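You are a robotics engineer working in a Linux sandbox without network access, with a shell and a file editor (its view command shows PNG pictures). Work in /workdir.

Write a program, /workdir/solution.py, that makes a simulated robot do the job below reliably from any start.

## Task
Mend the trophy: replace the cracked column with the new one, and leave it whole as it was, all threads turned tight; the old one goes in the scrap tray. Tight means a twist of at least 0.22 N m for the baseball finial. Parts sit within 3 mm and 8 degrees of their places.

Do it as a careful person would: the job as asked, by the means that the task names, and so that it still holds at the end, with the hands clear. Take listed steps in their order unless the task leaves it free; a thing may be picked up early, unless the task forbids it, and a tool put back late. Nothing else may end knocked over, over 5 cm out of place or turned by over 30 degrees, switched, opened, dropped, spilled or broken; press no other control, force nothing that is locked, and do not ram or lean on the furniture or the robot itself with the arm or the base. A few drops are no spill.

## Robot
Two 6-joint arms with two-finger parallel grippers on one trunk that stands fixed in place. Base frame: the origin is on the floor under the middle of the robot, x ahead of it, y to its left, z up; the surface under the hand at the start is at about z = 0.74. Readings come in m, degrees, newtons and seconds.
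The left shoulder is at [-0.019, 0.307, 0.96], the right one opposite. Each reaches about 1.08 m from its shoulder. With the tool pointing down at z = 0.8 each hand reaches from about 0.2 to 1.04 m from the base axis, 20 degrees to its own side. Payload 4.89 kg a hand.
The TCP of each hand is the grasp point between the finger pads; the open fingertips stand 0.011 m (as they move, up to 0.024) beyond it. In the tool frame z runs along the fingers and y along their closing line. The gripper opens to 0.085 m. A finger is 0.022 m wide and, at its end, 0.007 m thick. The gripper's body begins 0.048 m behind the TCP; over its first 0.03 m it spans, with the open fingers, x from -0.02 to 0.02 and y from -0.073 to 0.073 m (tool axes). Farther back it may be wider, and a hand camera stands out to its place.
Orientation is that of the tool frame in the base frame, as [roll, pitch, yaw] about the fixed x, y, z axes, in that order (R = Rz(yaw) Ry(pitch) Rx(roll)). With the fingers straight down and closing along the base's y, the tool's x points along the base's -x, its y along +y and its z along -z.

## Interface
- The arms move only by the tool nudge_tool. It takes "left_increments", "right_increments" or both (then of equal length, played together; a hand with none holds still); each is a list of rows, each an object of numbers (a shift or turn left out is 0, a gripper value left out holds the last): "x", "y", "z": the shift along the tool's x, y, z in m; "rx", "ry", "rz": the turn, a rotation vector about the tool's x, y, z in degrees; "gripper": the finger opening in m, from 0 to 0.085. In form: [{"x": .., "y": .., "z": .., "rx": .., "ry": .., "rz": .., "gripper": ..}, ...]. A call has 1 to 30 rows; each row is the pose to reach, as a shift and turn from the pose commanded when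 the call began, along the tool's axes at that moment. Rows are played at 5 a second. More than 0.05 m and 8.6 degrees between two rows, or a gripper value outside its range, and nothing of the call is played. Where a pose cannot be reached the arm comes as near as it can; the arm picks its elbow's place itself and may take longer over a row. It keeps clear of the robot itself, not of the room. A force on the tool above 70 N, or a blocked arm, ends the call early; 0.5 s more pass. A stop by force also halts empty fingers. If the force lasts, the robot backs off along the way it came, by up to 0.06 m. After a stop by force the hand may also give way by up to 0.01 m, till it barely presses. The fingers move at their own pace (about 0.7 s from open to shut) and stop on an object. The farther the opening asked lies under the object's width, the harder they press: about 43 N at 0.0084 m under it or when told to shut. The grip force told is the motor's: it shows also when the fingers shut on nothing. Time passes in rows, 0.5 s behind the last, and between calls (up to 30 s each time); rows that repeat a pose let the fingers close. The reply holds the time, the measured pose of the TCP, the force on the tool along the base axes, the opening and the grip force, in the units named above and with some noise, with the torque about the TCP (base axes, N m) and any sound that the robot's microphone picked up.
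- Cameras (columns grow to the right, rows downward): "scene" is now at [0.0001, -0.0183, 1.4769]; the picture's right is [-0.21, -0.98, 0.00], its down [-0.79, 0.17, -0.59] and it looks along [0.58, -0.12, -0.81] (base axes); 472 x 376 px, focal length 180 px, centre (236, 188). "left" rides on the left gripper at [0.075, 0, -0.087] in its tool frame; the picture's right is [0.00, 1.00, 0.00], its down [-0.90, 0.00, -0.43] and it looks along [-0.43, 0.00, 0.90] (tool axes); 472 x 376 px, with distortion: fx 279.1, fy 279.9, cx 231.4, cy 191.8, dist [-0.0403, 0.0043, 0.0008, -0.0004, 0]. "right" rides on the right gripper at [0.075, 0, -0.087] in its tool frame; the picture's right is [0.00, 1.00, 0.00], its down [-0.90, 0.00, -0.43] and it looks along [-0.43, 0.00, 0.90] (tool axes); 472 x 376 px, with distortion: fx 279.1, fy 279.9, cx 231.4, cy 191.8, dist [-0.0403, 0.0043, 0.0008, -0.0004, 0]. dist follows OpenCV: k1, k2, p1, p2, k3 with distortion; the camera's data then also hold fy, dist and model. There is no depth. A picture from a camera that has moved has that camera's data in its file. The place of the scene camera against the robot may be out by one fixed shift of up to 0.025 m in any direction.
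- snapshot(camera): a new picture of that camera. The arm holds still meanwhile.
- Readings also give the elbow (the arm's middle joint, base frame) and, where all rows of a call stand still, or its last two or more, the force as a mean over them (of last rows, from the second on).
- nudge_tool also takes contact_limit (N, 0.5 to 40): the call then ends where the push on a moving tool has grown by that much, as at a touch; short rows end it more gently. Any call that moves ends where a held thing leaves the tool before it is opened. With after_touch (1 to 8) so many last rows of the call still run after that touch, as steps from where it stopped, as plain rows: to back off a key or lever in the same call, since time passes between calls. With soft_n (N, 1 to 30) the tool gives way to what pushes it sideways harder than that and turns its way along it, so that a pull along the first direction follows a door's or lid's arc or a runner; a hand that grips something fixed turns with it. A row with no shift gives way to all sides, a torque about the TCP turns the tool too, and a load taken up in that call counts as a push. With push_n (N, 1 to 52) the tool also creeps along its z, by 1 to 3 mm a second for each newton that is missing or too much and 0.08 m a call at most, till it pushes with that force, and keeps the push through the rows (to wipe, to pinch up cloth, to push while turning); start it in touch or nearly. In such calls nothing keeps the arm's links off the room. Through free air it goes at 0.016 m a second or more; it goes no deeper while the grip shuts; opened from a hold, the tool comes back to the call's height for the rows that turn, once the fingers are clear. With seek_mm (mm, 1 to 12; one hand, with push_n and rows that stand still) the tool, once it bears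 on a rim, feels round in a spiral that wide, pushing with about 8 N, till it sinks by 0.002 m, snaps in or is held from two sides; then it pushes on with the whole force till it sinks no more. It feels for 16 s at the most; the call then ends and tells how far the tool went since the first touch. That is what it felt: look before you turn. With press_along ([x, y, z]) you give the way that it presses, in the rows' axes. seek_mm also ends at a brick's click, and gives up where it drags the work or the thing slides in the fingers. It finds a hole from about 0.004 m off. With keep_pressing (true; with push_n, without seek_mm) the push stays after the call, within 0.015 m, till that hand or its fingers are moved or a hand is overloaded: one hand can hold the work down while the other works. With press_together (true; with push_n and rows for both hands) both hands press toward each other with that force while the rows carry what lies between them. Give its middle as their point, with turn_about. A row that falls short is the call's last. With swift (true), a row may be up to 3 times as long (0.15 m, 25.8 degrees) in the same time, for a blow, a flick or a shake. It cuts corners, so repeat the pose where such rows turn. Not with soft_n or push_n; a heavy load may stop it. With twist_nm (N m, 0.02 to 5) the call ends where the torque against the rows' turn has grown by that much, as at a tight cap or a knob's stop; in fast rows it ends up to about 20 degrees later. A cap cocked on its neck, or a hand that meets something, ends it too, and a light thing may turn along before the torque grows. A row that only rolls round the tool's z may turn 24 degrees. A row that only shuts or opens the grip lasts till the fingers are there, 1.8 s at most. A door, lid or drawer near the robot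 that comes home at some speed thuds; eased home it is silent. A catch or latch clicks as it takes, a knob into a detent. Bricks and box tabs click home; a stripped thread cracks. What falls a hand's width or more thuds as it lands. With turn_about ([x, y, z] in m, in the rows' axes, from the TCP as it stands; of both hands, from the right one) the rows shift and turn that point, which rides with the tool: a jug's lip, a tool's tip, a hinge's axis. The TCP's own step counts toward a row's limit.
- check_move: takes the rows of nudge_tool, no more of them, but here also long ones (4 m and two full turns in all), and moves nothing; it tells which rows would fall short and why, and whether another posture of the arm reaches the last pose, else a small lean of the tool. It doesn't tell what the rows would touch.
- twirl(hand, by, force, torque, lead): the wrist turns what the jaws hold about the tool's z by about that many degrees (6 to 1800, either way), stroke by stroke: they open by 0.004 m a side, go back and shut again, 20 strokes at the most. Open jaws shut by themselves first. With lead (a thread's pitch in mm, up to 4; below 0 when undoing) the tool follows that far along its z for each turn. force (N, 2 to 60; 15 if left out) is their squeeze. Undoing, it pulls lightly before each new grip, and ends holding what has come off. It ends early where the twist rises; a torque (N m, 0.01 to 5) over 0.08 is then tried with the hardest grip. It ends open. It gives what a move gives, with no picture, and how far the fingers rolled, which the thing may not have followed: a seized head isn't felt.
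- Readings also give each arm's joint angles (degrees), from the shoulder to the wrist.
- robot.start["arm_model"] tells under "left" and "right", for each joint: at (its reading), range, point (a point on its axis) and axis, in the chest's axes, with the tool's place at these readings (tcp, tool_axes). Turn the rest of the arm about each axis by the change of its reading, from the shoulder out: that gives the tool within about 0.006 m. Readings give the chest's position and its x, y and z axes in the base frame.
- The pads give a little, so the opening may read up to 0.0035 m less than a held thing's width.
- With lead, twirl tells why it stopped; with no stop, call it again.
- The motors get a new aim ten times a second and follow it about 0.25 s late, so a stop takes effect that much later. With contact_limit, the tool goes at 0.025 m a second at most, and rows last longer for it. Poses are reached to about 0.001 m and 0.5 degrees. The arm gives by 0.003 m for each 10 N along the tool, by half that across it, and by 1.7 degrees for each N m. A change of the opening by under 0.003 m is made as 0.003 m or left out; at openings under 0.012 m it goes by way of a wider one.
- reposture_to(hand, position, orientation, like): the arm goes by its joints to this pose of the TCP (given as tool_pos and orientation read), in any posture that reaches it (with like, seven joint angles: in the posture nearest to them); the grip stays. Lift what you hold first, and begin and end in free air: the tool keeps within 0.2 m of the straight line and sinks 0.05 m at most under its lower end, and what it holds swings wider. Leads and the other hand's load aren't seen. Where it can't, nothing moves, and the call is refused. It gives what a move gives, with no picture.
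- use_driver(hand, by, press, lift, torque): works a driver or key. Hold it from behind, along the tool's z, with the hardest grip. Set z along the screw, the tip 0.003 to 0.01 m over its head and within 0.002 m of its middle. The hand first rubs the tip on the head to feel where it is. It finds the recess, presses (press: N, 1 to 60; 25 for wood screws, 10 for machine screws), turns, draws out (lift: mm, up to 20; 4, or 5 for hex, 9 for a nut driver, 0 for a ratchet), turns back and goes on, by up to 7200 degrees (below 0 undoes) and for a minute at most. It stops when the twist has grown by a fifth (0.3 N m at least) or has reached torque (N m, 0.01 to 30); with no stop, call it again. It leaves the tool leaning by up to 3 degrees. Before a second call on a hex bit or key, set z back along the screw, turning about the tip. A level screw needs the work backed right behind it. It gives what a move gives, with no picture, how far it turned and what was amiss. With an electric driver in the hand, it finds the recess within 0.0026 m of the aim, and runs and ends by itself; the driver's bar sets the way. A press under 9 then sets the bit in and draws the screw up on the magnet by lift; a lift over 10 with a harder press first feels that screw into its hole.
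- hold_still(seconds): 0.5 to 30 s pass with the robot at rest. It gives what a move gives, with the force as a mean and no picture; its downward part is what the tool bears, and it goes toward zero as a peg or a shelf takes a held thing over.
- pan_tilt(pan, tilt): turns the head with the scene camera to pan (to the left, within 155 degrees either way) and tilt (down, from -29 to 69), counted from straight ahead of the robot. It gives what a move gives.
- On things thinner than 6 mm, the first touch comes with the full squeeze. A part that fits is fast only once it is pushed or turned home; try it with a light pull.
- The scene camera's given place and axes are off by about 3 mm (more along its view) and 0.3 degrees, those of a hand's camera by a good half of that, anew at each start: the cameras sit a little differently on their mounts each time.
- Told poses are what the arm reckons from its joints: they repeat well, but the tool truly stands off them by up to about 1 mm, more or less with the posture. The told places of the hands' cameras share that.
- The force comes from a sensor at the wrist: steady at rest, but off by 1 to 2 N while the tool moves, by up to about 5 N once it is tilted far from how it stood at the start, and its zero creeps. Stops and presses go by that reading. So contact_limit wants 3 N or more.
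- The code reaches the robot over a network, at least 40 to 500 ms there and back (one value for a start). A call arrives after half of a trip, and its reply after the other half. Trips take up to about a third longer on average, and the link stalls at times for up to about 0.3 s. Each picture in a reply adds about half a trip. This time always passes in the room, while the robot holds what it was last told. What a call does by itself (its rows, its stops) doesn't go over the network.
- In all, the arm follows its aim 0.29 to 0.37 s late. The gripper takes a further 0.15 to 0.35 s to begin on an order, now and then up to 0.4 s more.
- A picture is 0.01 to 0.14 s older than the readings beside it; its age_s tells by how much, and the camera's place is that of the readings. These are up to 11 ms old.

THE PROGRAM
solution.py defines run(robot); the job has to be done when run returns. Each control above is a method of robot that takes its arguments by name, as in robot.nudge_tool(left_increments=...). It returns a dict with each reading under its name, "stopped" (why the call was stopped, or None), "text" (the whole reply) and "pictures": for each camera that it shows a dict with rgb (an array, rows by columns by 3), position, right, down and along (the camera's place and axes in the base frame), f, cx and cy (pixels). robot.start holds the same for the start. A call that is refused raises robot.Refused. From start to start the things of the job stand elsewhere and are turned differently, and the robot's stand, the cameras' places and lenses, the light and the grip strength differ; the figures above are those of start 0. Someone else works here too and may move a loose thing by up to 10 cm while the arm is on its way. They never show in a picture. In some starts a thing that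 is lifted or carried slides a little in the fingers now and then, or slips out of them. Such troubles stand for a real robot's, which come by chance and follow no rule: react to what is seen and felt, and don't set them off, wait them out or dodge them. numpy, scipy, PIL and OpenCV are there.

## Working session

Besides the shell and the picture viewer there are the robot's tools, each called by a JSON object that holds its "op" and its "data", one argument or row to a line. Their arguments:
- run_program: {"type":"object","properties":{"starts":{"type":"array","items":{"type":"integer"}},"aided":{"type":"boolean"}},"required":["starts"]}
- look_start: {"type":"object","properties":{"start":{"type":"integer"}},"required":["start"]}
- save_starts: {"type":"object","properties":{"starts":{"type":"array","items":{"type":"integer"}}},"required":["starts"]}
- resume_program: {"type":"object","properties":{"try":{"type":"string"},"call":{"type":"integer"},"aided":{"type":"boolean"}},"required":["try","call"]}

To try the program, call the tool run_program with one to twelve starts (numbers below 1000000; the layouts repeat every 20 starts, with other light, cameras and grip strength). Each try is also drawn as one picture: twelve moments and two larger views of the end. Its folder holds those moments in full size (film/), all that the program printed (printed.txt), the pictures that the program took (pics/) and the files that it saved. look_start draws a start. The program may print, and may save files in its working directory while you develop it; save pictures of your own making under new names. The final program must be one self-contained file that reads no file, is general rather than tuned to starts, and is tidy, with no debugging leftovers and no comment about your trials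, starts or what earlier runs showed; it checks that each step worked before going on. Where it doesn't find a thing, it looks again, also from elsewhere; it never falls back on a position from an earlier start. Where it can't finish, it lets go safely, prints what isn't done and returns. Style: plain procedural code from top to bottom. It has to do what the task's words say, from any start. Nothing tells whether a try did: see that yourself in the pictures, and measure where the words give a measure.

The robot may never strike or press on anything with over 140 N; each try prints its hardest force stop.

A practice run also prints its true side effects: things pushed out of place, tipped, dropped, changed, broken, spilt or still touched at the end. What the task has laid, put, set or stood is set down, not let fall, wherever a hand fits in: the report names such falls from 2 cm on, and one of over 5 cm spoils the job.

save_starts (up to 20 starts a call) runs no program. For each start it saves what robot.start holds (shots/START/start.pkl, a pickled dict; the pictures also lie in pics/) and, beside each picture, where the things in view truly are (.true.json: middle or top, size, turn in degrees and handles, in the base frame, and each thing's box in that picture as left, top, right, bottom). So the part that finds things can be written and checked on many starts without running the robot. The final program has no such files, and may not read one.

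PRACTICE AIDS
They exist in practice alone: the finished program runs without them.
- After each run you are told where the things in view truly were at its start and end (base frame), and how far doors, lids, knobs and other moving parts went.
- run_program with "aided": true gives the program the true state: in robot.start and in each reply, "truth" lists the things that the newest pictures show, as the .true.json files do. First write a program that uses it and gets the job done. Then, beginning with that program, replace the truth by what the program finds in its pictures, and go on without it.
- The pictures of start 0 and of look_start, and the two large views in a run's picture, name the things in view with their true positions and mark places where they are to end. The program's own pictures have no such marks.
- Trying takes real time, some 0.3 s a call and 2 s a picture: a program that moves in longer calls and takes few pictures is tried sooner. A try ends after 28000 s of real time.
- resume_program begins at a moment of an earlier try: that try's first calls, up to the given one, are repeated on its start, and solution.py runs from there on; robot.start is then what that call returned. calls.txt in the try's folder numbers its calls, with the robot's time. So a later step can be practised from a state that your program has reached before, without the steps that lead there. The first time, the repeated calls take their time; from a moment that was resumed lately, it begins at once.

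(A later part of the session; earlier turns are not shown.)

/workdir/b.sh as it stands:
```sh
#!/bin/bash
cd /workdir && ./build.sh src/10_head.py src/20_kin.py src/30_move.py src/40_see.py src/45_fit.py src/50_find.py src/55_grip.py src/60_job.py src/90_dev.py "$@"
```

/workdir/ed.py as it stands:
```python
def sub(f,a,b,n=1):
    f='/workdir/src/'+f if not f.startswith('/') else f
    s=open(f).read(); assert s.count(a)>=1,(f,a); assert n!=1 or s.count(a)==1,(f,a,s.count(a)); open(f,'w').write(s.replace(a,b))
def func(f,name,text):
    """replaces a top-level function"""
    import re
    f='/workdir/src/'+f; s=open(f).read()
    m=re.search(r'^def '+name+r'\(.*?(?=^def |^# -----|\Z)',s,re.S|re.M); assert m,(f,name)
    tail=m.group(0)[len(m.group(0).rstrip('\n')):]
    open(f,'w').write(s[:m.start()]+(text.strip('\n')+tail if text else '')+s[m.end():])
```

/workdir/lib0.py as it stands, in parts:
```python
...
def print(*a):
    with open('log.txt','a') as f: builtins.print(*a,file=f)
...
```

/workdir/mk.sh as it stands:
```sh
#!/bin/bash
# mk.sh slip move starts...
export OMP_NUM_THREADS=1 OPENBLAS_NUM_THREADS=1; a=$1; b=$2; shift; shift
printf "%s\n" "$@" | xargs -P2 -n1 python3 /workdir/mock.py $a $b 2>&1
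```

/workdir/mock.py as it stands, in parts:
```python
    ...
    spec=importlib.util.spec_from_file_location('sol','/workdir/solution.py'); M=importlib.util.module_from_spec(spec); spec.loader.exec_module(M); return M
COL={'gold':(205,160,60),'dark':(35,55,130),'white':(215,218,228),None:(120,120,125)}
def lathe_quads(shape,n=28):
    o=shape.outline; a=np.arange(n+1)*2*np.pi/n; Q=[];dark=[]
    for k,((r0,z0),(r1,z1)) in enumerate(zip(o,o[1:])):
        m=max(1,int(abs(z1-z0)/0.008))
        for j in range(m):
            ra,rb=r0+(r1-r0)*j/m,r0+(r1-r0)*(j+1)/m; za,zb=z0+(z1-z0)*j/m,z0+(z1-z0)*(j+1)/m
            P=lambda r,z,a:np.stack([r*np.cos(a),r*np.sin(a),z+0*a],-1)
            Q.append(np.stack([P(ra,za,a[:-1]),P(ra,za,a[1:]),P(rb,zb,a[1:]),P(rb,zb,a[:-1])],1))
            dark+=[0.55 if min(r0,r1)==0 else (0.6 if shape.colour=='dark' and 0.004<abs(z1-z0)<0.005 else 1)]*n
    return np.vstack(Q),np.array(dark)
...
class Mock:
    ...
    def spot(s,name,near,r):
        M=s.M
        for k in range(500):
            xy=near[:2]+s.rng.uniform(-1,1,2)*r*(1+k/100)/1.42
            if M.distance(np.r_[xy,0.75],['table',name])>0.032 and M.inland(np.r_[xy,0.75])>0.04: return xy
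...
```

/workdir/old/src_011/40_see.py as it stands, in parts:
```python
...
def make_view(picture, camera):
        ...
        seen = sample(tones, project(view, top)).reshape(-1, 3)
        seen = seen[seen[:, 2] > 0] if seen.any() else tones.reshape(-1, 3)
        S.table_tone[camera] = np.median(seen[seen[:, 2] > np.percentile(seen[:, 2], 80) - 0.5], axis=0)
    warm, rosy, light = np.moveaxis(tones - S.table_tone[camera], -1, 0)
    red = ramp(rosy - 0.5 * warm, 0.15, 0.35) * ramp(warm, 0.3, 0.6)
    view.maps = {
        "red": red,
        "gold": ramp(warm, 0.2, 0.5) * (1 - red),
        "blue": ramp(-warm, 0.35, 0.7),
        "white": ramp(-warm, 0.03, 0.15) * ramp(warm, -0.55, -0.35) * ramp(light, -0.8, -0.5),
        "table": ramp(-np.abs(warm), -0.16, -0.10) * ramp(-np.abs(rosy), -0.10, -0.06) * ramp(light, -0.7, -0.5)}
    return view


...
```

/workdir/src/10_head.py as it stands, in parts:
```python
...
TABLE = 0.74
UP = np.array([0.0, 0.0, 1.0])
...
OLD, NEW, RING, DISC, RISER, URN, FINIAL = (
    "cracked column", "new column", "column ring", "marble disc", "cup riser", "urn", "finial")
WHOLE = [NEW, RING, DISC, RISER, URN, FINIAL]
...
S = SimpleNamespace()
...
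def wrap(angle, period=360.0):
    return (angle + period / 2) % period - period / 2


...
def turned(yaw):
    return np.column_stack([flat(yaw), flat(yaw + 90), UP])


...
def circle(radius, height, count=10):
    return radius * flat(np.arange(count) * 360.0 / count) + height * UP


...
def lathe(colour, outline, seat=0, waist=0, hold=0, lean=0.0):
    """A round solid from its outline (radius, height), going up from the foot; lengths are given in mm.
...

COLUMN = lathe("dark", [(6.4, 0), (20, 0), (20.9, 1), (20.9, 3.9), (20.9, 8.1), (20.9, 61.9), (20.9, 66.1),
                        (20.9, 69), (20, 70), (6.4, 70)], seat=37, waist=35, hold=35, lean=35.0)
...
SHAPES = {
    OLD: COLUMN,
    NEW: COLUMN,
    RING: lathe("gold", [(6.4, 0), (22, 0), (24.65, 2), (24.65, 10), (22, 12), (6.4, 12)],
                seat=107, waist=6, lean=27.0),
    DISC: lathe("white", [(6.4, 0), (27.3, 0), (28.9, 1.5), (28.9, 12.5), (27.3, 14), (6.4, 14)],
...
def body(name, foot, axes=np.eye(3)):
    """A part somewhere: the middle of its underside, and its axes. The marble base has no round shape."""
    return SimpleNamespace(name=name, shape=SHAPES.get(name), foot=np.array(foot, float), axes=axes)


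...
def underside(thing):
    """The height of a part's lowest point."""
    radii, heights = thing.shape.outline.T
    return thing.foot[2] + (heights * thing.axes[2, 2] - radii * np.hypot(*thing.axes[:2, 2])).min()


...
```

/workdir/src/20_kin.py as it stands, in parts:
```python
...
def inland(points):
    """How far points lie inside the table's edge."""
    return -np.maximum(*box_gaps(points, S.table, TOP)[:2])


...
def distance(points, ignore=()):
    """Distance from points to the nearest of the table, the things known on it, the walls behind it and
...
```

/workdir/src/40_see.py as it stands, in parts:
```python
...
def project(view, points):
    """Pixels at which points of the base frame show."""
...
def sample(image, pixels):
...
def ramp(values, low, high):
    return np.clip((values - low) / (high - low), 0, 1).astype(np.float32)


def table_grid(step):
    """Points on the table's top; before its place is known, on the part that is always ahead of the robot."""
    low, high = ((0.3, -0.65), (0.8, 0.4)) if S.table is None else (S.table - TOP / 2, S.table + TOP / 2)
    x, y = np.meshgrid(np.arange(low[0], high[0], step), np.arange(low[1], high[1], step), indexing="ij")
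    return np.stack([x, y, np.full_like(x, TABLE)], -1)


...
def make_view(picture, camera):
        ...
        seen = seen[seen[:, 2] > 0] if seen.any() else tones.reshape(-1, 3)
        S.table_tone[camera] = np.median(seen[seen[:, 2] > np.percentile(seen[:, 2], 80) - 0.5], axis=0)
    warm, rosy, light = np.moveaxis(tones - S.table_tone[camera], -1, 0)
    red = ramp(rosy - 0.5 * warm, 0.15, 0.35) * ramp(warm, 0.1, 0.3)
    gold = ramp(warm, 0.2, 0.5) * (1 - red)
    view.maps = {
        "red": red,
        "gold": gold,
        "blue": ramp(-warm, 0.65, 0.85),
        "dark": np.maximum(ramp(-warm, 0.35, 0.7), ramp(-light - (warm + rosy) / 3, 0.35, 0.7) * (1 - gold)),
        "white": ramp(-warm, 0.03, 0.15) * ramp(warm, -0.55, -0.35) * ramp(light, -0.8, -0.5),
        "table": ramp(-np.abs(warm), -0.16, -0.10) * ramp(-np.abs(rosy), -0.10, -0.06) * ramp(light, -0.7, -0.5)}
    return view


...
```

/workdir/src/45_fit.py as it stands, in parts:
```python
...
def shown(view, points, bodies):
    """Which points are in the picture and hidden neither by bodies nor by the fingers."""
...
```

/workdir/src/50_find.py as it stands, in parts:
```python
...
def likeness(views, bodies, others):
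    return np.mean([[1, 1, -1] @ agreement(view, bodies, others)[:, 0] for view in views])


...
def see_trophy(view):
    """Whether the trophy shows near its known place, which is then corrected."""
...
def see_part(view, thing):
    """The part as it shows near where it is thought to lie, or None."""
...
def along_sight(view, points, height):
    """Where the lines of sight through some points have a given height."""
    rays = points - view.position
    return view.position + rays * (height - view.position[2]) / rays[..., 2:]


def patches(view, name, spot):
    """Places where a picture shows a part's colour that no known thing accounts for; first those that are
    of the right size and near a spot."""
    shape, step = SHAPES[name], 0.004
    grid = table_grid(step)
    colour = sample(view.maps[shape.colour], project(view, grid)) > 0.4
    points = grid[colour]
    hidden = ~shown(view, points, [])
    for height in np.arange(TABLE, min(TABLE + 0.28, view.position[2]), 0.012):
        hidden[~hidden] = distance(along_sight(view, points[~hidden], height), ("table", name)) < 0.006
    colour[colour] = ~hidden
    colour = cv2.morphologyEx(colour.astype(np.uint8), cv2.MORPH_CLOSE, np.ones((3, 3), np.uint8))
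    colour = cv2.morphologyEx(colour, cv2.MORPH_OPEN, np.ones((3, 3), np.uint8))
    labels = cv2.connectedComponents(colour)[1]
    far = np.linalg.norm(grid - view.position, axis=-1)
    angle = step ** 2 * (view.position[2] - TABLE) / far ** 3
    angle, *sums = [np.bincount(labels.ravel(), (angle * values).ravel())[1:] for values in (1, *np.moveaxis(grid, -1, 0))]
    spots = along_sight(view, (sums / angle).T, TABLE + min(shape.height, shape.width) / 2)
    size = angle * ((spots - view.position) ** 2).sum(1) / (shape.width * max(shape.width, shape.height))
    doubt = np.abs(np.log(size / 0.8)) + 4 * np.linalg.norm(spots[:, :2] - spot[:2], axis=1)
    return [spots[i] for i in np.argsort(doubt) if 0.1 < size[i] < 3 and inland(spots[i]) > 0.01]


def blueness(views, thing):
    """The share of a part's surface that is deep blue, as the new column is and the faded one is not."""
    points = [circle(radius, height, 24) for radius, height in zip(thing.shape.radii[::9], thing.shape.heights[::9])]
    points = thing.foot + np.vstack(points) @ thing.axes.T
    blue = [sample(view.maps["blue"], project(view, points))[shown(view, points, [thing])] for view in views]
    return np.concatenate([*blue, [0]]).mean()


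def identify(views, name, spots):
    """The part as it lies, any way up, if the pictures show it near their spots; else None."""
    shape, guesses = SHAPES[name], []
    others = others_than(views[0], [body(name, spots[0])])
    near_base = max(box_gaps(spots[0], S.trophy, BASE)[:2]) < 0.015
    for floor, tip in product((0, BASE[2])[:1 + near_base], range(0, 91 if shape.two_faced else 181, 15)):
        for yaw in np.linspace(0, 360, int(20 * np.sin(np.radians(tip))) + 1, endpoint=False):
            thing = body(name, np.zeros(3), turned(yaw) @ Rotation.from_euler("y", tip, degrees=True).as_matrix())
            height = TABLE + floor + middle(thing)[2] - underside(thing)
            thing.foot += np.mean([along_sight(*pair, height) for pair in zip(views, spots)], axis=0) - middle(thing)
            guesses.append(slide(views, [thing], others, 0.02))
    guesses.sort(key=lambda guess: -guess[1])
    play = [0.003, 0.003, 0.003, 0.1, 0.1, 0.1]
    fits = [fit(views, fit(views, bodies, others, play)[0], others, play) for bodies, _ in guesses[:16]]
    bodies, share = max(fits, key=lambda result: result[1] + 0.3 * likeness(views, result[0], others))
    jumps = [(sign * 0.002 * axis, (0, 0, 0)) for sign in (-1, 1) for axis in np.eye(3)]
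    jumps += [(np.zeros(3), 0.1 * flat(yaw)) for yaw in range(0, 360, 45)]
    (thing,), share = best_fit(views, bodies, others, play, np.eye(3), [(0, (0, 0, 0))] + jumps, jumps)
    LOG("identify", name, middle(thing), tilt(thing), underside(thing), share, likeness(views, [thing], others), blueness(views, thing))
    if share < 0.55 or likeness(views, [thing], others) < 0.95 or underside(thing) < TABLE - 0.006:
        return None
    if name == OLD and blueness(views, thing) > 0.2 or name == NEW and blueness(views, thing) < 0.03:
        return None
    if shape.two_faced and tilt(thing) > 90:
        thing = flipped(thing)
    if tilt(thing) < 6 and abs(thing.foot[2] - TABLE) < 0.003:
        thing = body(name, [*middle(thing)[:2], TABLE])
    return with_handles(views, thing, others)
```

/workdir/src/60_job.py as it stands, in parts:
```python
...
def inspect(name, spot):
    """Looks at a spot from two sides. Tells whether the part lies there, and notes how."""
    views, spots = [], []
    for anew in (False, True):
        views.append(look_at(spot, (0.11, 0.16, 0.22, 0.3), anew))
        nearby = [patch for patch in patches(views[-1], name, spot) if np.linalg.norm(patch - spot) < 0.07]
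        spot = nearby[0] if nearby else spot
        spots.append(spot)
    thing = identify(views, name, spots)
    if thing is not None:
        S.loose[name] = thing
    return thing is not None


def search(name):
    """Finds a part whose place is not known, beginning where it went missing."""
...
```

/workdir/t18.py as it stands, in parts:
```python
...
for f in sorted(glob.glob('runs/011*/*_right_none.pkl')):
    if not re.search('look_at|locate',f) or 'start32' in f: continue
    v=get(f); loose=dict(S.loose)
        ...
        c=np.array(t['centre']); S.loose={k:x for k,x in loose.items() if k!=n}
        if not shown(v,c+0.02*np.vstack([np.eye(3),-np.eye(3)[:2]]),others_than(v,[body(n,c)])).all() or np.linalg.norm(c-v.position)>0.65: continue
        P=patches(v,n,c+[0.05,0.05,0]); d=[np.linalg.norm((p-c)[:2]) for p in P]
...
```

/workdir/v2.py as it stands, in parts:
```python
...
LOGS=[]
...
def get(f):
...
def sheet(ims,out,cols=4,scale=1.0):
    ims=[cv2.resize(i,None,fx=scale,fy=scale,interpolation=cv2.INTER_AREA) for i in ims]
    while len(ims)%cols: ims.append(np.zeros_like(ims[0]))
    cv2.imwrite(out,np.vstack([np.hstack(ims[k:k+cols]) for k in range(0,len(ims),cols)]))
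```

View /workdir/my/cols.png

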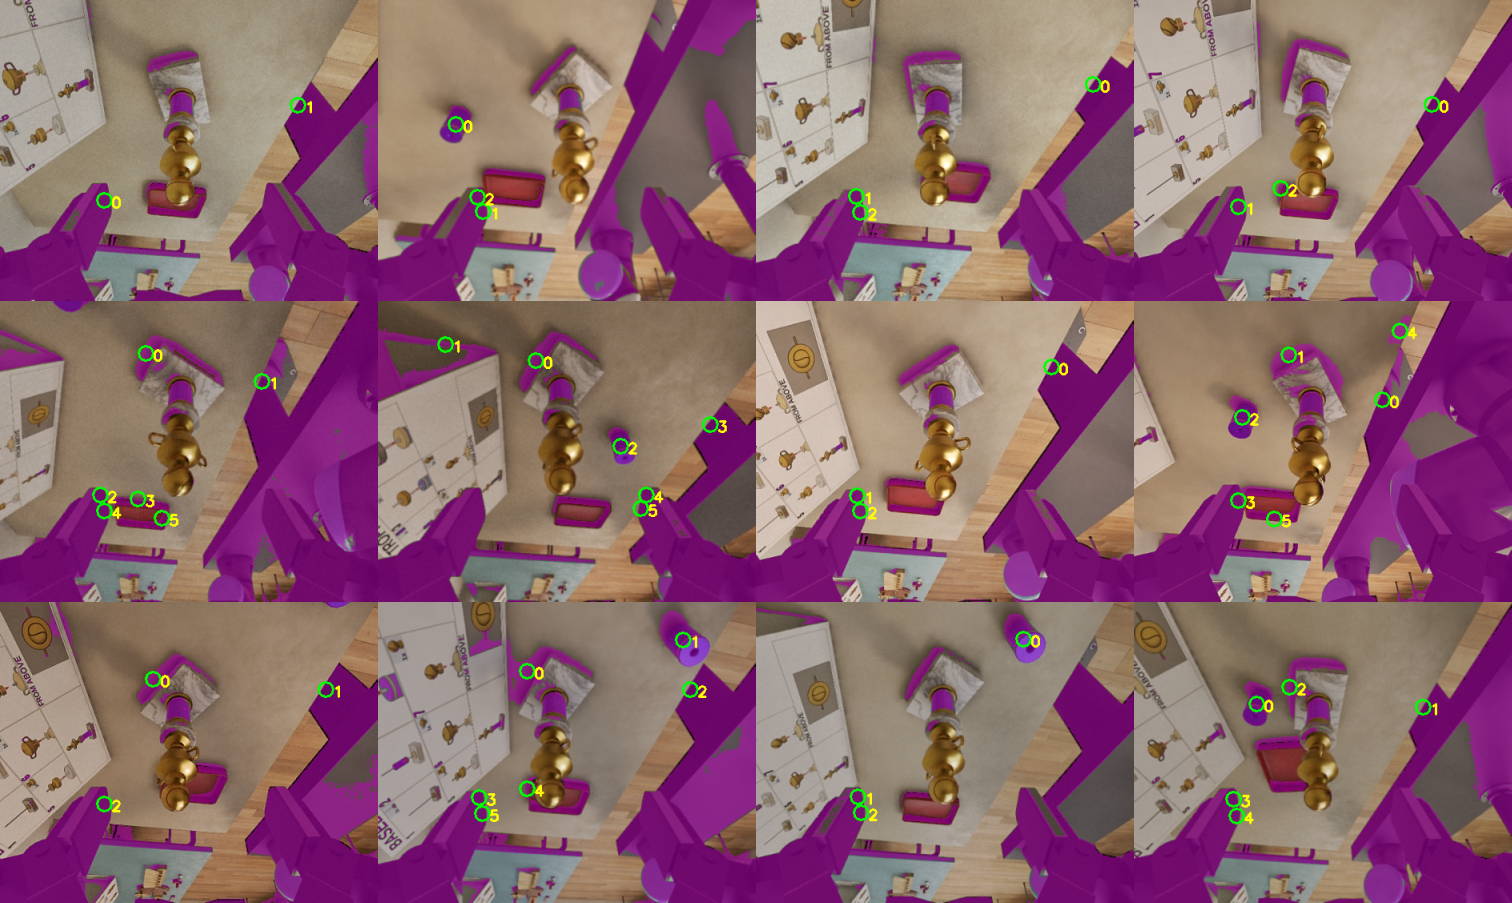

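```bash
cd /workdir; python3 - <<'E'
from ed import *
s=open('src/10_head.py').read(); i=s.index('COLUMN = lathe'); j=s.index('BALL =')
s=s[:i]+'COLUMN = [(6.4, 0), (20, 0), (20.9, 1), (20.9, 3.9), (20.9, 8.1), (20.9, 61.9), (20.9, 66.1), (20.9, 69), (20, 70),\n          (6.4, 70)]\n'+s[j:]
s=s.replace('''    OLD: COLUMN,
    NEW: COLUMN,
''','''    OLD: lathe("dark", COLUMN, seat=37, waist=35, hold=35, lean=35.0),
    NEW: lathe("blue", COLUMN, seat=37, waist=35, hold=35, lean=35.0),
''')
open('src/10_head.py','w').write(s)
sub('40_see.py','''        "blue": ramp(-warm, 0.65, 0.85),
        "dark": np.maximum(ramp(-warm, 0.35, 0.7), ramp(-light - (warm + rosy) / 3, 0.35, 0.7) * (1 - gold)),
''','''        "blue": ramp(-warm, 0.35, 0.7),
        "dark": ramp(-light - 0.8 * warm - 0.3 * rosy, 0.45, 0.75) * (1 - gold),
''')
sub('50_find.py','''    hidden = ~shown(view, points, [])
''','''    hidden = project(view, points)[:, 1] > 0.58 * view.size[1]  # the fingers are down there
''')
sub('50_find.py','''    colour = sample(view.maps[shape.colour], project(view, grid)) > 0.4
''','''    colour = (sample(view.maps[shape.colour], project(view, grid)) > 0.4) & (inland(grid) > 0.015)
    colour &= (grid - view.position) @ view.axes[:, 2] > 0.05
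''')
sub('50_find.py',' if 0.1 < size[i] < 3 and inland(spots[i]) > 0.01]',' if 0.1 < size[i] < 3]')
sub('50_find.py','return np.concatenate([*blue, [0]]).mean()','return (np.concatenate([*blue, [0]]) > 0.99).mean()')
sub('/workdir/mock.py',"'dark':(35,55,130)","'dark':(62,72,92),'blue':(35,55,130)")
sub('/workdir/mock.py',"shape.colour=='dark'","shape.colour in('dark','blue')")
E
sed -i 's/if not shown(v,c+0.02/if project(v,c)[1]>205 or not shown(v,c+0.02/' t18.py; python3 t18.py | tail -16
cat > t20.py <<'E'
from v2 import *
import collections
R=collections.defaultdict(list)
for f in sorted(glob.glob('runs/011*/*_right_none.pkl')):
    if not re.search('set_down|check_loose',f) or ('start32' in f and int(f.split('/')[-1][:3])>80): continue
    v=get(f); tip=v.tool[0]+0.06*v.tool[1][:,2]
    c=[(np.linalg.norm(np.array(v.T[n]['centre'])-tip),n) for n in [OLD]+WHOLE if n in v.T and v.T[n]['tilt']<2]
    d,n=min(c,default=(1,0))
    if d>0.07: continue
    S.loose.pop(n,None); t=v.T[n]; b=body(n,np.array(t['centre'])-SHAPES[n].height/2*UP,turned(t['yaw'])); b.foot[2]=0.744 if n==OLD else 0.74
    LOGS.clear(); r=see_part(v,b); l=[x for x in LOGS if x[0]=='see_part'][0]
    R[n].append((l[3],l[4],blueness([v],b)))
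for n,x in R.items(): print(n,len(x),np.percentile(x,[0,10,50,100],axis=0).T.round(2).tolist())
R=collections.defaultdict(list)
for f in sorted(glob.glob('runs/011*/*_right_*.pkl')):
    if 'check_trophy' not in f: continue
    v=get(f); LOGS.clear(); ok=see_trophy(v); l=LOGS[-1]; b=v.T.get('trophy base')
    R[len(S.stack),OLD in S.stack].append((l[3],l[4],abs(wrap(S.trophy[2]-b['yaw'],180)) if b else 0))
for n in sorted(R): print(n,len(R[n]),np.percentile(R[n],[0,10,50,100],axis=0).T.round(2).tolist())
E
python3 t20.py
```

```text
   12 -12]
 [  8  11   6  -9   1  18  -1  12  13  -3  -2  12  -4   0  -5  11  -3   1
    6  17]
 [  3  -3   1   2   7  -2   3   4   2   5   1   3   2   0   2   2  -1  -1
    0   2]
 [  0   0   0   0   0   0   0   0   0   0   0   0   0   0   0   0   0   0
    0   0]]
[(2, 2, 0), (-5, -9, -1), (1, 0, -1), (1, 3, 0), (2, 2, -1), (2, 2, 0), (3, 1, -1), (0, 3, -1), (3, -1, -1), (0, 2, -1), (0, 0, -1), (0, 0, 0), (2, 0, 1), (0, 2, 0)]
19 0 | 20 0 | 20 0 | 20 0 | 19 0 | 19 0 | 19 0 | 20 0 | 20 0 | 20 0 | 20 0 | 20 0 | 20 0 | 
new column 56 missed 0 rank>0 0 mean count 1.0 err [0.014 0.024] []
finial 29 missed 0 rank>0 1 mean count 1.1 err [0.004 0.007] []
urn 38 missed 0 rank>0 0 mean count 1.0 err [0.007 0.011] []
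cup riser 25 missed 0 rank>0 0 mean count 1.0 err [0.003 0.004] []
column ring 10 missed 0 rank>0 0 mean count 1.0 err [0.002 0.004] []
marble disc 9 missed 1 rank>0 0 mean count 1.2 err [0.003 0.006] ['start20/068']
cracked column 8 missed 0 rank>0 0 mean count 1.2 err [0.011 0.015] []
finial 33 [[0.74, 0.79, 0.84, 0.94], [1.66, 1.7, 1.78, 1.92], [0.0, 0.0, 0.0, 0.0]]
new column 28 [[0.59, 0.8, 0.88, 0.96], [1.11, 1.14, 1.35, 1.51], [0.1, 0.3, 0.42, 0.46]]
urn 33 [[0.81, 0.91, 0.94, 0.99], [1.57, 1.61, 1.79, 1.89], [0.0, 0.0, 0.0, 0.0]]
cup riser 39 [[0.84, 0.87, 0.91, 0.96], [1.56, 1.62, 1.72, 1.83], [0.0, 0.0, 0.0, 0.0]]
marble disc 33 [[0.56, 0.7, 0.78, 0.88], [0.63, 0.79, 1.1, 1.36], [0.0, 0.0, 0.0, 0.0]]
column ring 36 [[0.8, 0.89, 0.93, 1.0], [1.44, 1.49, 1.86, 1.98], [0.0, 0.0, 0.0, 0.0]]
cracked column 16 [[0.48, 0.55, 0.85, 0.92], [1.19, 1.3, 1.58, 1.81], [0.0, 0.0, 0.0, 0.02]]
(0, False) 11 [[0.58, 0.59, 0.76, 0.83], [1.47, 1.5, 1.6, 1.78], [0.09, 0.13, 0.75, 1.86]]
(1, False) 22 [[0.69, 0.79, 0.83, 0.9], [1.3, 1.38, 1.55, 1.88], [0.06, 0.12, 0.66, 9.17]]
(1, True) 24 [[0.68, 0.76, 0.81, 0.9], [0.91, 1.45, 1.63, 1.84], [0.05, 0.13, 0.67, 9.33]]
(2, False) 22 [[0.75, 0.77, 0.84, 0.91], [1.29, 1.38, 1.54, 1.71], [0.05, 0.17, 0.66, 9.16]]
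(2, True) 26 [[0.73, 0.75, 0.82, 0.86], [1.35, 1.43, 1.54, 1.68], [0.01, 0.19, 0.62, 9.27]]
(3, False) 22 [[0.61, 0.68, 0.75, 0.8], [0.81, 0.88, 1.11, 1.32], [0.01, 0.24, 0.71, 9.12]]
(3, True) 24 [[0.62, 0.66, 0.73, 0.8], [0.84, 0.88, 1.14, 1.41], [0.02, 0.31, 0.68, 9.33]]
(4, False) 18 [[0.64, 0.73, 0.78, 0.86], [1.16, 1.2, 1.26, 1.45], [0.04, 0.07, 0.49, 9.18]]
(4, True) 30 [[0.64, 0.7, 0.78, 0.85], [1.17, 1.2, 1.3, 1.5], [0.0, 0.03, 0.59, 9.29]]
(5, False) 18 [[0.72, 0.74, 0.77, 0.81], [1.19, 1.29, 1.38, 1.5], [0.0, 0.08, 0.34, 1.04]]
(5, True) 36 [[0.73, 0.76, 0.81, 0.85], [1.34, 1.37, 1.45, 1.59], [0.0, 0.07, 0.25, 1.5]]
(6, False) 18 [[0.69, 0.7, 0.77, 0.82], [1.28, 1.32, 1.39, 1.5], [0.02, 0.07, 0.47, 0.78]]
(6, True) 13 [[0.74, 0.74, 0.77, 0.82], [1.22, 1.34, 1.38, 1.45], [0.03, 0.08, 0.29, 2.25]]
```

```bash
cd /workdir; grep -h "^identify" runs/011*/log.txt | awk '{print}' | sed -e 's/\([0-9]\.[0-9][0-9]\)[0-9]*/\1/g' | sort | cut -c1-100 | awk '{printf "%s | ", $0} NR%2==0{print ""}' | sed 's/identify //g'; cat > t19.py <<'E'
from v2 import *
ims=[]
n=DISC
for f in sorted(glob.glob('runs/011*/*_right_none.pkl')):
    if not re.search('look_at|locate',f) or 'start32' in f: continue
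    v=get(f); t=v.T.get(n)
    if not t or t['centre'][2]>0.79: continue
    c=np.array(t['centre']); S.loose.pop(n,None); q=project(v,c)
    if not(10<q[0]<460 and 10<q[1]<210) or np.linalg.norm(c-v.position)>0.7: continue
    P=patches(v,n,c); im=np.ascontiguousarray(v.rgb[...,::-1]); m=v.maps[SHAPES[n].colour]>0.4
    im[m]=im[m]//2+np.array([100,0,100],np.uint8); cv2.circle(im,tuple(q.astype(int)),30,(0,0,255),1)
    for k,p in enumerate(P):
        q=project(v,p).astype(int); cv2.circle(im,tuple(q),4,(0,255,0),2); cv2.putText(im,str(k),tuple(q+9),0,0.6,(0,255,255),2)
    cv2.putText(im,f[9:20],(3,370),0,0.6,(0,255,255),2)
    ims.append(im)
print(len(ims)); sheet(ims[:12],'my/cols.png',4,0.8)
E
python3 t19.py
```

```text
column ring [0.58, -0.00, 0.74] 0.51 0.73 0.93 1.83 | cup riser [0.36, 0.07, 0.75] 0.43 0.73 0.87 1.69 | 
finial [0.34, 0.04, 0.76] 83.1 0.74 0.47 0.65 | finial [0.38, 0.06, 0.75] 79.2 0.73 0.85 1.82 | 
finial [0.40, 0.06, 0.76] 61.7 0.73 0.63 0.85 | finial [0.47, -0.12, 0.76] 0.29 0.73 0.89 1.80 | 
marble disc [0.22, -0.09, 0.76] 45.9 0.73 0.29 0.36 | marble disc [0.22, 0.05, 0.76] 61.4 0.73 0.34 0.47 | 
marble disc [0.23, -0.32, 0.76] 52.8 0.74 0.18 0.21 | marble disc [0.23, -0.43, 0.77] 73.5 0.74 0.22 0.25 | 
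marble disc [0.25, -0.35, 0.76] 91.0 0.73 0.38 0.41 | marble disc [0.31, -0.08, 0.77] 68.9 0.74 0.45 0.62 | 
marble disc [0.31, -0.12, 0.76] 94.4 0.73 0.50 0.76 | marble disc [0.32, -0.88, 0.77] 96.6 0.74 0.25 0.27 | 
marble disc [0.38, 0.03, 0.74] 0.04 0.73 0.74 1.34 | marble disc [0.49, 0.33, 0.76] 86.5 0.73 0.08 0.14 | 
marble disc [0.49, 0.50, 0.77] 47.7 0.75 0.14 0.29 | marble disc [0.52, -0.19, 0.76] 92.5 0.73 0.13 0.16 | 
marble disc [0.58, -0.44, 0.76] 71.8 0.74 0.09 0.10 | marble disc [0.71, -0.62, 0.76] 75.0 0.74 0.0 0.00 | 
marble disc [0.84, -0.76, 0.76] 80.6 0.73 0.28 0.34 | marble disc [0.85, 0.57, 0.74] 0.0 0.74 0.0 0.0 | 
marble disc [0.88, 0.51, 0.75] 22.9 0.74 0.55 0.69 | marble disc [0.98, -0.80, 0.76] 90.0 0.74 0.0 0.01 | 
new column [0.14, -0.67, 0.76] 96.4 0.73 0.23 0.25 | new column [0.21, 0.25, 0.77] 0.0 0.74 0.0 0.0 | 
new column [0.33, -0.24, 0.77] 0.34 0.74 0.85 1.36 | new column [0.35, -0.37, 0.77] 0.24 0.73 0.82 1.31 | 
new column [0.36, -0.29, 0.77] 0.28 0.73 0.83 1.33 | new column [0.39, -0.39, 0.77] 0.41 0.73 0.78 1.33 | 
new column [0.42, -0.26, 0.77] 0.06 0.73 0.84 1.30 | new column [0.44, -0.09, 0.77] 0.22 0.73 0.74 1.43 | 
new column [0.44, -0.25, 0.77] 0.09 0.73 0.82 1.33 | new column [0.44, -0.33, 0.75] 90.2 0.73 0.88 1.62 | 
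new column [0.47, -0.25, 0.77] 0.81 0.74 0.80 1.68 | new column [0.51, -0.43, 0.77] 0.18 0.73 0.80 1.40 | 
new column [0.52, -0.00, 0.77] 0.32 0.74 0.80 1.39 | new column [0.54, -0.14, 0.76] 86.7 0.74 0.71 1.83 | 
new column [0.54, -0.14, 0.77] 0.41 0.73 0.74 1.30 | new column [0.54, -0.38, 0.75] 89.6 0.73 0.82 1.59 | 
new column [0.57, -0.42, 0.77] 0.27 0.74 0.80 1.32 | urn [0.54, -0.45, 0.76] 63.6 0.73 0.64 1.30 | 
urn [0.54, -0.45, 0.76] 68.3 0.73 0.85 1.57 | 9
```

View /workdir/my/cols.png

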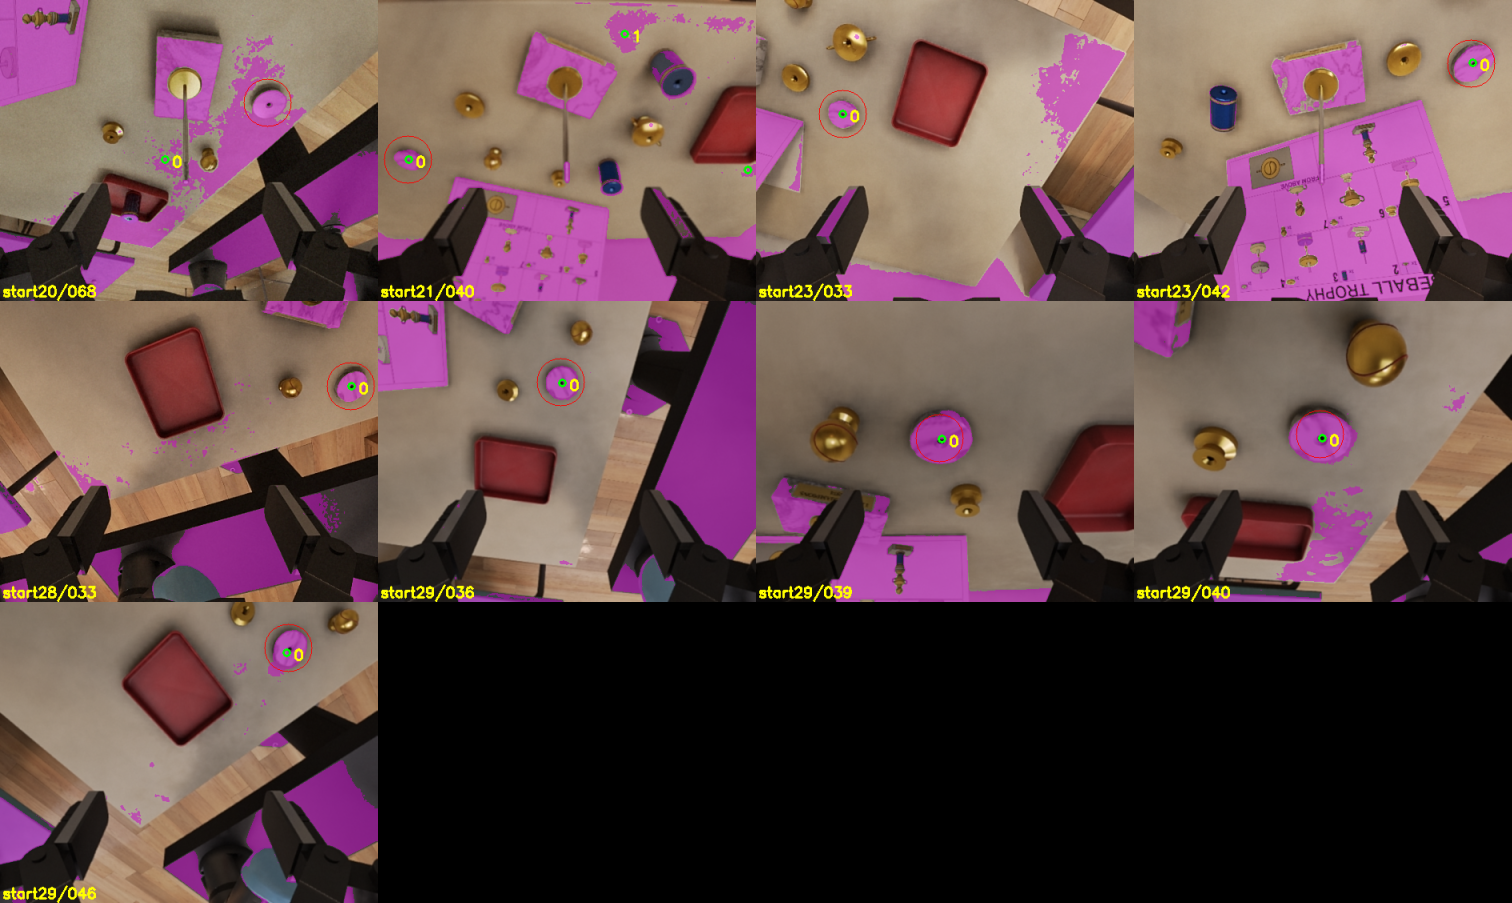

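```bash
cd /workdir; python3 - <<'E'
from ed import *
func('50_find.py','patches','''
def patches(view, name, spot):
    """Places where a picture shows a part's colour that no known thing accounts for; first those that are
    of the right size and near a spot."""
    shape, step, found = SHAPES[name], 0.004, []
    grid = table_grid(step)
    pixels = project(view, grid)
    colour = sample(view.maps[shape.colour], pixels) * (inland(grid) > 0.015)
    colour *= ((grid - view.position) @ view.axes[:, 2] > 0.05) & (pixels[..., 1] < 0.58 * view.size[1])  # no fingers
    for height in np.arange(TABLE, min(TABLE + 0.28, view.position[2]), 0.012):
        left = colour > 0.4
        colour[left] *= distance(along_sight(view, grid[left], height), ("table", name)) > 0.006
    angles = step ** 2 * (view.position[2] - TABLE) / np.linalg.norm(grid - view.position, axis=-1) ** 3
    for level in (0.4, 0.9):
        mask = cv2.morphologyEx((colour > level).astype(np.uint8), cv2.MORPH_CLOSE, np.ones((3, 3), np.uint8))
        count, labels = cv2.connectedComponents(cv2.morphologyEx(mask, cv2.MORPH_OPEN, np.ones((3, 3), np.uint8)))
        for patch in (labels == label for label in range(1, count)):
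            place = np.average(grid[patch], 0, angles[patch])
            place = along_sight(view, place, TABLE + min(shape.height, shape.width) / 2)
            size = angles[patch].sum() * ((place - view.position) ** 2).sum() / shape.width / max(shape.width, shape.height)
            if 0.1 < size < 3 and all(np.linalg.norm(place - other) > 0.02 for _, other in found):
                found.append((abs(np.log(size / 0.8)) + 4 * np.linalg.norm((place - spot)[:2]), place))
    return [place for _, place in sorted(found, key=lambda item: item[0])]
''')
sub('50_find.py','''    if share < 0.55 or likeness(views, [thing], others) < 0.95 or underside(thing) < TABLE - 0.006:
''','''    pale = name == DISC
    if share < 0.57 or likeness(views, [thing], others) < 0.95 - 0.3 * pale or underside(thing) < TABLE - 0.006:
''')
E
python3 t18.py | tail -7; ./b.sh
```

```text
new column 56 missed 0 rank>0 0 mean count 1.1 err [0.013 0.024] []
finial 29 missed 0 rank>0 1 mean count 1.1 err [0.004 0.007] []
urn 38 missed 0 rank>0 0 mean count 1.0 err [0.007 0.011] []
cup riser 25 missed 0 rank>0 0 mean count 1.0 err [0.003 0.004] []
column ring 10 missed 0 rank>0 0 mean count 1.0 err [0.002 0.004] []
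marble disc 9 missed 0 rank>0 0 mean count 1.3 err [0.003 0.006] []
cracked column 8 missed 0 rank>0 0 mean count 1.2 err [0.011 0.015] []
1718 solution.py
```

```bash
cd /workdir; timeout 570 ./mk.sh 0.004 0.003 $(seq 100 113) | cut -c1-900
```

```text
101 OK sim 675 calls 285 pics 84 cpu 41 room -0.013 gap 0.003 221 | 410:SLIP marble disc; 410:landed marble disc [ 0.509 -0.095  0.747] 0 | marble disc slipped out of the fingers. done 
100 OK sim 980 calls 377 pics 143 cpu 108 room -0.013 gap -0.003 581 | 195:MOVED urn [-0.043  0.044  0.   ]; 214:SLIP cup riser; 214:landed cup riser [ 0.522 -0.014  0.753] 180; 253:SLIP marble disc; 253:landed marble disc [ 0.484 -0.291  0.747] 0; 376:MOVED marble disc [-0.02  -0.044  0.   ]; 392:SLIP new column; 392:landed new column [ 0.53  -0.359  0.761] 90; 580:SLIP cup riser; 580:landed cup riser [ 0.567 -0.432  0.753] 0; 662:MOVED finial [0.02  0.069 0.   ]; 725:SLIP finial; 725:landed finial [ 0.441 -0.256  0.757] 82; 771:SLIP finial; 771:landed finial [ 0.586 -0.304  0.757] 82 | cup riser slipped out of the fingers. marble disc slipped out of the fingers. new column slipped out of the fingers. marble disc is not where it was. cup riser slipped out of the fingers. urn is not where it was. finial is not where it was. finial slipped out of the fingers. finial slipped out of the fin
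102 OK sim 773 calls 319 pics 111 cpu 70 room -0.002 gap 0.003 228 | 220:MOVED new column [ 0.021 -0.046  0.   ]; 253:SLIP marble disc; 253:landed marble disc [ 0.543 -0.349  0.747] 0; 368:SLIP new column; 368:landed new column [ 0.451 -0.352  0.761] 90; 581:MOVED finial [ 0.034 -0.067  0.   ] | marble disc slipped out of the fingers. new column is not where it was. new column slipped out of the fingers. finial is not where it was. done 
104 OK sim 765 calls 317 pics 103 cpu 56 room -0.006 gap 0.001 522 | 207:SLIP cup riser; 207:landed cup riser [ 0.486 -0.252  0.753] 180; 317:SLIP cracked column; 317:landed cracked column [0.459 0.021 0.775] 0; 342:MOVED urn [-0.017  0.03   0.   ]; 493:set down tilted cup riser 65 | cup riser slipped out of the fingers. cracked column slipped out of the fingers. cup riser does not stand where it was set down. urn is not where it was. done 
103 OK sim 1223 calls 549 pics 219 cpu 87 room -0.006 gap 0.003 213 | 263:SLIP column ring; 263:let fall on rod column ring 0.0725; 322:SLIP cracked column; 322:let fall on rod cracked column 0.1782; 357:MOVED finial [-0.058 -0.04   0.   ]; 421:SLIP column ring; 421:landed column ring [ 0.497 -0.041  0.746] 0; 467:SLIP column ring; 467:let fall on rod column ring 0.0622; 501:SLIP marble disc; 501:let fall on rod marble disc 0.0858; 532:SLIP cup riser; 532:landed cup riser [ 0.381 -0.09   0.753] 0; 645:SLIP finial; 645:landed finial [0.368 0.014 0.757] 82 | column ring slipped out of the fingers. cracked column slipped out of the fingers. column ring slipped out of the fingers. column ring slipped out of the fingers. marble disc slipped out of the fingers. cup riser slipped out of the fingers. finial is not where it was. finial slipped out of the fingers. finial does not get upright. fini
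105 OK sim 650 calls 280 pics 85 cpu 44 room 0.025 gap 0.003 211 | 204:MOVED finial [0.032 0.069 0.   ]; 244:MOVED cup riser [-0.065 -0.058  0.   ]; 471:SLIP urn; 471:let fall on rod urn 0.0287 | cup riser is not where it was. urn slipped out of the fingers. finial is not where it was. done 
106 OK sim 664 calls 281 pics 82 cpu 41 room -0.006 gap 0.002 218 | 153:MOVED new column [0.054 0.039 0.   ]; 240:SLIP marble disc; 240:landed marble disc [0.53  0.093 0.747] 0 | marble disc slipped out of the fingers. new column is not where it was. done 
107 OK sim 994 calls 393 pics 142 cpu 89 room -0.025 gap -0.001 632 | 215:SLIP cup riser; 215:let fall on rod cup riser 0.0118; 238:SLIP cup riser; 238:let fall on rod cup riser 0.0588; 270:SLIP cup riser; 270:landed cup riser [ 0.491 -0.357  0.758] 105; 315:SLIP marble disc; 315:landed marble disc [ 0.432 -0.405  0.747] 0; 325:MOVED finial [0.026 0.044 0.   ]; 341:MOVED new column [-0.011  0.05   0.   ]; 510:SLIP marble disc; 510:landed marble disc [ 0.407 -0.405  0.747] 0; 588:set down tilted cup riser 25; 650:MOVED finial [0.013 0.062 0.   ]; 717:MOVED finial [-0.004  0.066  0.   ]; 720:MOVED finial [-0.044 -0.034  0.   ]; 741:SLIP finial; 741:landed finial [ | cup riser slipped out of the fingers. cup riser slipped out of the fingers. cup riser slipped out of the fingers. marble disc slipped out of the fingers. new column is not where it was. marble disc slipped out of the fingers. c
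108 OK sim 785 calls 329 pics 114 cpu 69 room 0.021 gap -0.002 551 | 174:MOVED finial [ 0.048 -0.     0.   ]; 204:SLIP cup riser; 204:landed cup riser [ 0.465 -0.278  0.753] 180; 258:MOVED marble disc [0.055 0.027 0.   ]; 275:MOVED cup riser [0.003 0.028 0.   ]; 361:MOVED marble disc [-0.013 -0.042  0.   ]; 430:SLIP marble disc; 430:landed marble disc [ 0.474 -0.156  0.747] 0; 511:set down tilted cup riser 65 | cup riser slipped out of the fingers. marble disc is not where it was. marble disc slipped out of the fingers. cup riser is not where it was. cup riser does not stand where it was set down. finial is not where it was. done 
110 OK sim 702 calls 294 pics 89 cpu 55 room 0.005 gap 0.003 218 | 449:SLIP cup riser; 449:let fall on rod cup riser 0.0051; 474:SLIP urn; 474:landed urn [ 0.447 -0.044  0.764] 0; 504:SLIP urn; 504:landed urn [ 0.45  -0.104  0.764] 0 | cup riser slipped out of the fingers. urn slipped out of the fingers. urn slipped out of the fingers. done 
109 OK sim 731 calls 310 pics 99 cpu 60 room -0.008 gap 0.001 364 | 24:MOVED new column [0.04  0.009 0.   ]; 159:SLIP finial; 159:landed finial [ 0.577 -0.163  0.764] 0; 342:SLIP new column; 342:landed new column [ 0.429 -0.103  0.761] 90 | finial slipped out of the fingers. new column slipped out of the fingers. finial lies too crooked in the fingers. done 
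111 OK sim 698 calls 285 pics 88 cpu 51 room -0.012 gap -0.02 295 | 183:MOVED new column [-0.033 -0.07   0.   ]; 239:SLIP marble disc; 239:landed marble disc [ 0.341 -0.275  0.747] 0; 320:SLIP cracked column; 320:let fall on rod cracked column 0.1716; 368:MOVED new column [-0.049  0.007  0.   ]; 581:SLIP finial | marble disc slipped out of the fingers. cracked column slipped out of the fingers. new column is not where it was. finial slipped out of the fingers. done 
112 OK sim 828 calls 334 pics 112 cpu 73 room -0.007 gap -0.001 529 | 226:SLIP cup riser; 226:landed cup riser [ 0.623 -0.517  0.758] 105; 326:SLIP cracked column; 326:let fall on rod cracked column 0.1452; 419:MOVED marble disc [-0.028  0.021  0.   ]; 423:SLIP column ring; 423:let fall on rod column ring 0.0965; 466:MOVED cup riser [0.031 0.059 0.   ]; 621:SLIP finial; 621:landed finial [ 0.509 -0.169  0.764] 0 | cup riser slipped out of the fingers. cracked column slipped out of the fingers. column ring slipped out of the fingers. marble disc is not where it was. cup riser is not where it was. finial slipped out of the fingers. done 
113 OK sim 811 calls 326 pics 106 cpu 67 room -0.005 gap -0.004 561 | 336:MOVED cup riser [-0.056 -0.004  0.   ]; 355:SLIP new column; 355:let fall on rod new column 0.1487; 460:MOVED urn [-0.041 -0.023  0.   ]; 472:SLIP cup riser; 472:landed cup riser [ 0.317 -0.128  0.753] 180; 517:set down tilted cup riser 65; 589:SLIP cup riser; 589:let fall on rod cup riser 0.055 | new column slipped out of the fingers. cup riser is not where it was. cup riser slipped out of the fingers. cup riser does not stand where it was set down. cup riser slipped out of the fingers. urn is not where it was. done 
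```

```bash
cd /workdir; awk '/MOCK landed finial/{p=1} p' /tmp/mock/103/log.txt | grep -E "^(STEP|TROUBLE|MOCK|plan_grip|identify|see_held|see_part)" | sed -e 's/\([0-9]\.[0-9][0-9][0-9]\)[0-9]*/\1/g' | cut -c1-150 | head -60
```

```text
MOCK landed finial [0.368 0.014 0.757] 82
TROUBLE the finial slipped out of the fingers
STEP regroup finial
STEP search finial
identify finial [0.368, 0.014, 0.756] 81.8 0.740 0.935 1.843 0.0
STEP mount finial
plan_grip finial 513.0 [0.4, 0.0, 0.8, -2.0, -41.8, -3.6] 0.035 0.061 False
see_part finial [0.127, 0.001, -0.037] 0.907 1.726
see_part finial [-0.206, -0.039, -0.233] 0.941 1.918
see_held finial [-0.402, -0.006, 0.608] [-0.024, 1.160, 0.025] 0.973
see_held finial [-0.060, -0.002, 0.279] [-0.019, 0.882, 0.019] 0.963
see_part finial [-0.659, -0.367, -0.0] 0.937 1.838
plan_grip finial 405.3 [0.5, 0.0, 0.8, 30.1, -20.0, 0.0] 0.035 0.061 False
see_part finial [-0.14, -0.090, -0.0] 1.0 2.0
see_part finial [-0.218, -0.128, -0.0] 0.950 1.993
see_held finial [-1.835, 0.019, 0.915] [0.1, -6.7, 0.0] 0.958
see_held finial [-0.447, 0.012, -0.127] [0.0, -3.5, 0.0] 0.977
see_part finial [-1.111, -0.662, -0.0] 1.0 2.0
plan_grip finial 405.5 [0.4, 0.0, 0.8, 42.1, -20.0, -0.0] 0.035 0.061 False
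see_part finial [-0.057, -0.005, -0.0] 1.0 2.0
see_part finial [-0.189, -0.105, -0.0] 0.950 1.989
see_held finial [-0.894, -0.041, 1.112] [0.042, 0.413, 0.015] 0.898
see_held finial [0.073, 0.006, -0.092] [0.056, 0.171, 0.020] 0.899
MOCK slide
see_part finial [-1.786, -1.512, -0.0] 1.0 2.0
plan_grip finial 404.4 [0.4, 0.0, 0.8, 40.0, -20.0, -0.0] 0.035 0.061 False
see_part finial [-0.011, -0.001, -0.0] 1.0 2.0
see_part finial [-0.213, -0.119, -0.0] 0.951 1.991
see_held finial [-0.731, -0.002, 0.85] [-0.046, -0.034, -0.016] 0.896
see_held finial [-1.485, 0.014, -0.030] [0.0, -9.9, 0.0] 0.911
see_part finial [-0.952, -0.789, -0.0] 1.0 2.0
plan_grip finial 404.5 [0.4, 0.0, 0.8, 40.0, -20.0, 0.0] 0.035 0.061 False
see_part finial [0.021, -0.089, -0.0] 1.0 2.0
see_part finial [-0.233, -0.091, -0.0] 0.967 1.991
see_held finial [-1.703, -0.050, 0.773] [0.0, -7.3, 0.0] 0.932
see_held finial [-0.414, -0.018, 0.151] [0.011, -0.882, 0.005] 0.954
see_part finial [-0.950, -0.748, -0.0] 1.0 2.0
TROUBLE the finial does not get upright
STEP regroup finial
STEP mount finial
plan_grip finial 416.6 [0.4, 0.0, 0.8, 40.0, 40.0, 0.0] 0.035 0.061 False
see_part finial [0.127, 0.090, -0.0] 0.936 1.831
see_part finial [-0.016, 0.003, -0.0] 0.912 1.813
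see_held finial [-0.364, 0.053, 0.697] [-0.092, -0.321, 0.077] 0.952
see_held finial [0.014, -0.000, 0.011] [0.011, 0.821, -0.011] 0.953
see_part finial [-0.552, -0.486, -0.0] 0.974 1.852
plan_grip finial 416.6 [0.4, 0.0, 0.8, 40.1, 40.0, 0.0] 0.035 0.061 False
see_part finial [-0.015, 0.004, -0.0] 0.952 1.830
see_part finial [0.010, -0.000, -0.0] 0.922 1.816
see_held finial [-0.380, 0.072, 0.728] [-0.083, -0.304, 0.069] 0.959
see_held finial [-0.023, -0.007, 0.024] [0.030, -0.505, -0.024] 0.952
see_part finial [-0.608, -0.507, -0.0] 0.952 1.826
plan_grip finial 416.6 [0.4, 0.0, 0.8, 40.1, 40.0, 0.0] 0.035 0.061 False
see_part finial [0.018, -0.014, -0.0] 0.935 1.829
see_part finial [-0.026, 0.002, -0.0] 0.915 1.816
see_held finial [-0.401, 0.036, 0.749] [-0.064, -0.627, 0.053] 0.951
see_held finial [0.055, 0.007, -0.071] [-0.045, 0.547, 0.036] 0.952
see_part finial [-0.543, -0.483, -0.0] 0.960 1.850
plan_grip finial 416.6 [0.4, 0.0, 0.8, 40.1, 40.0, 0.0] 0.035 0.061 False
see_part finial [0.037, 0.036, 0.0] 0.951 1.831
```

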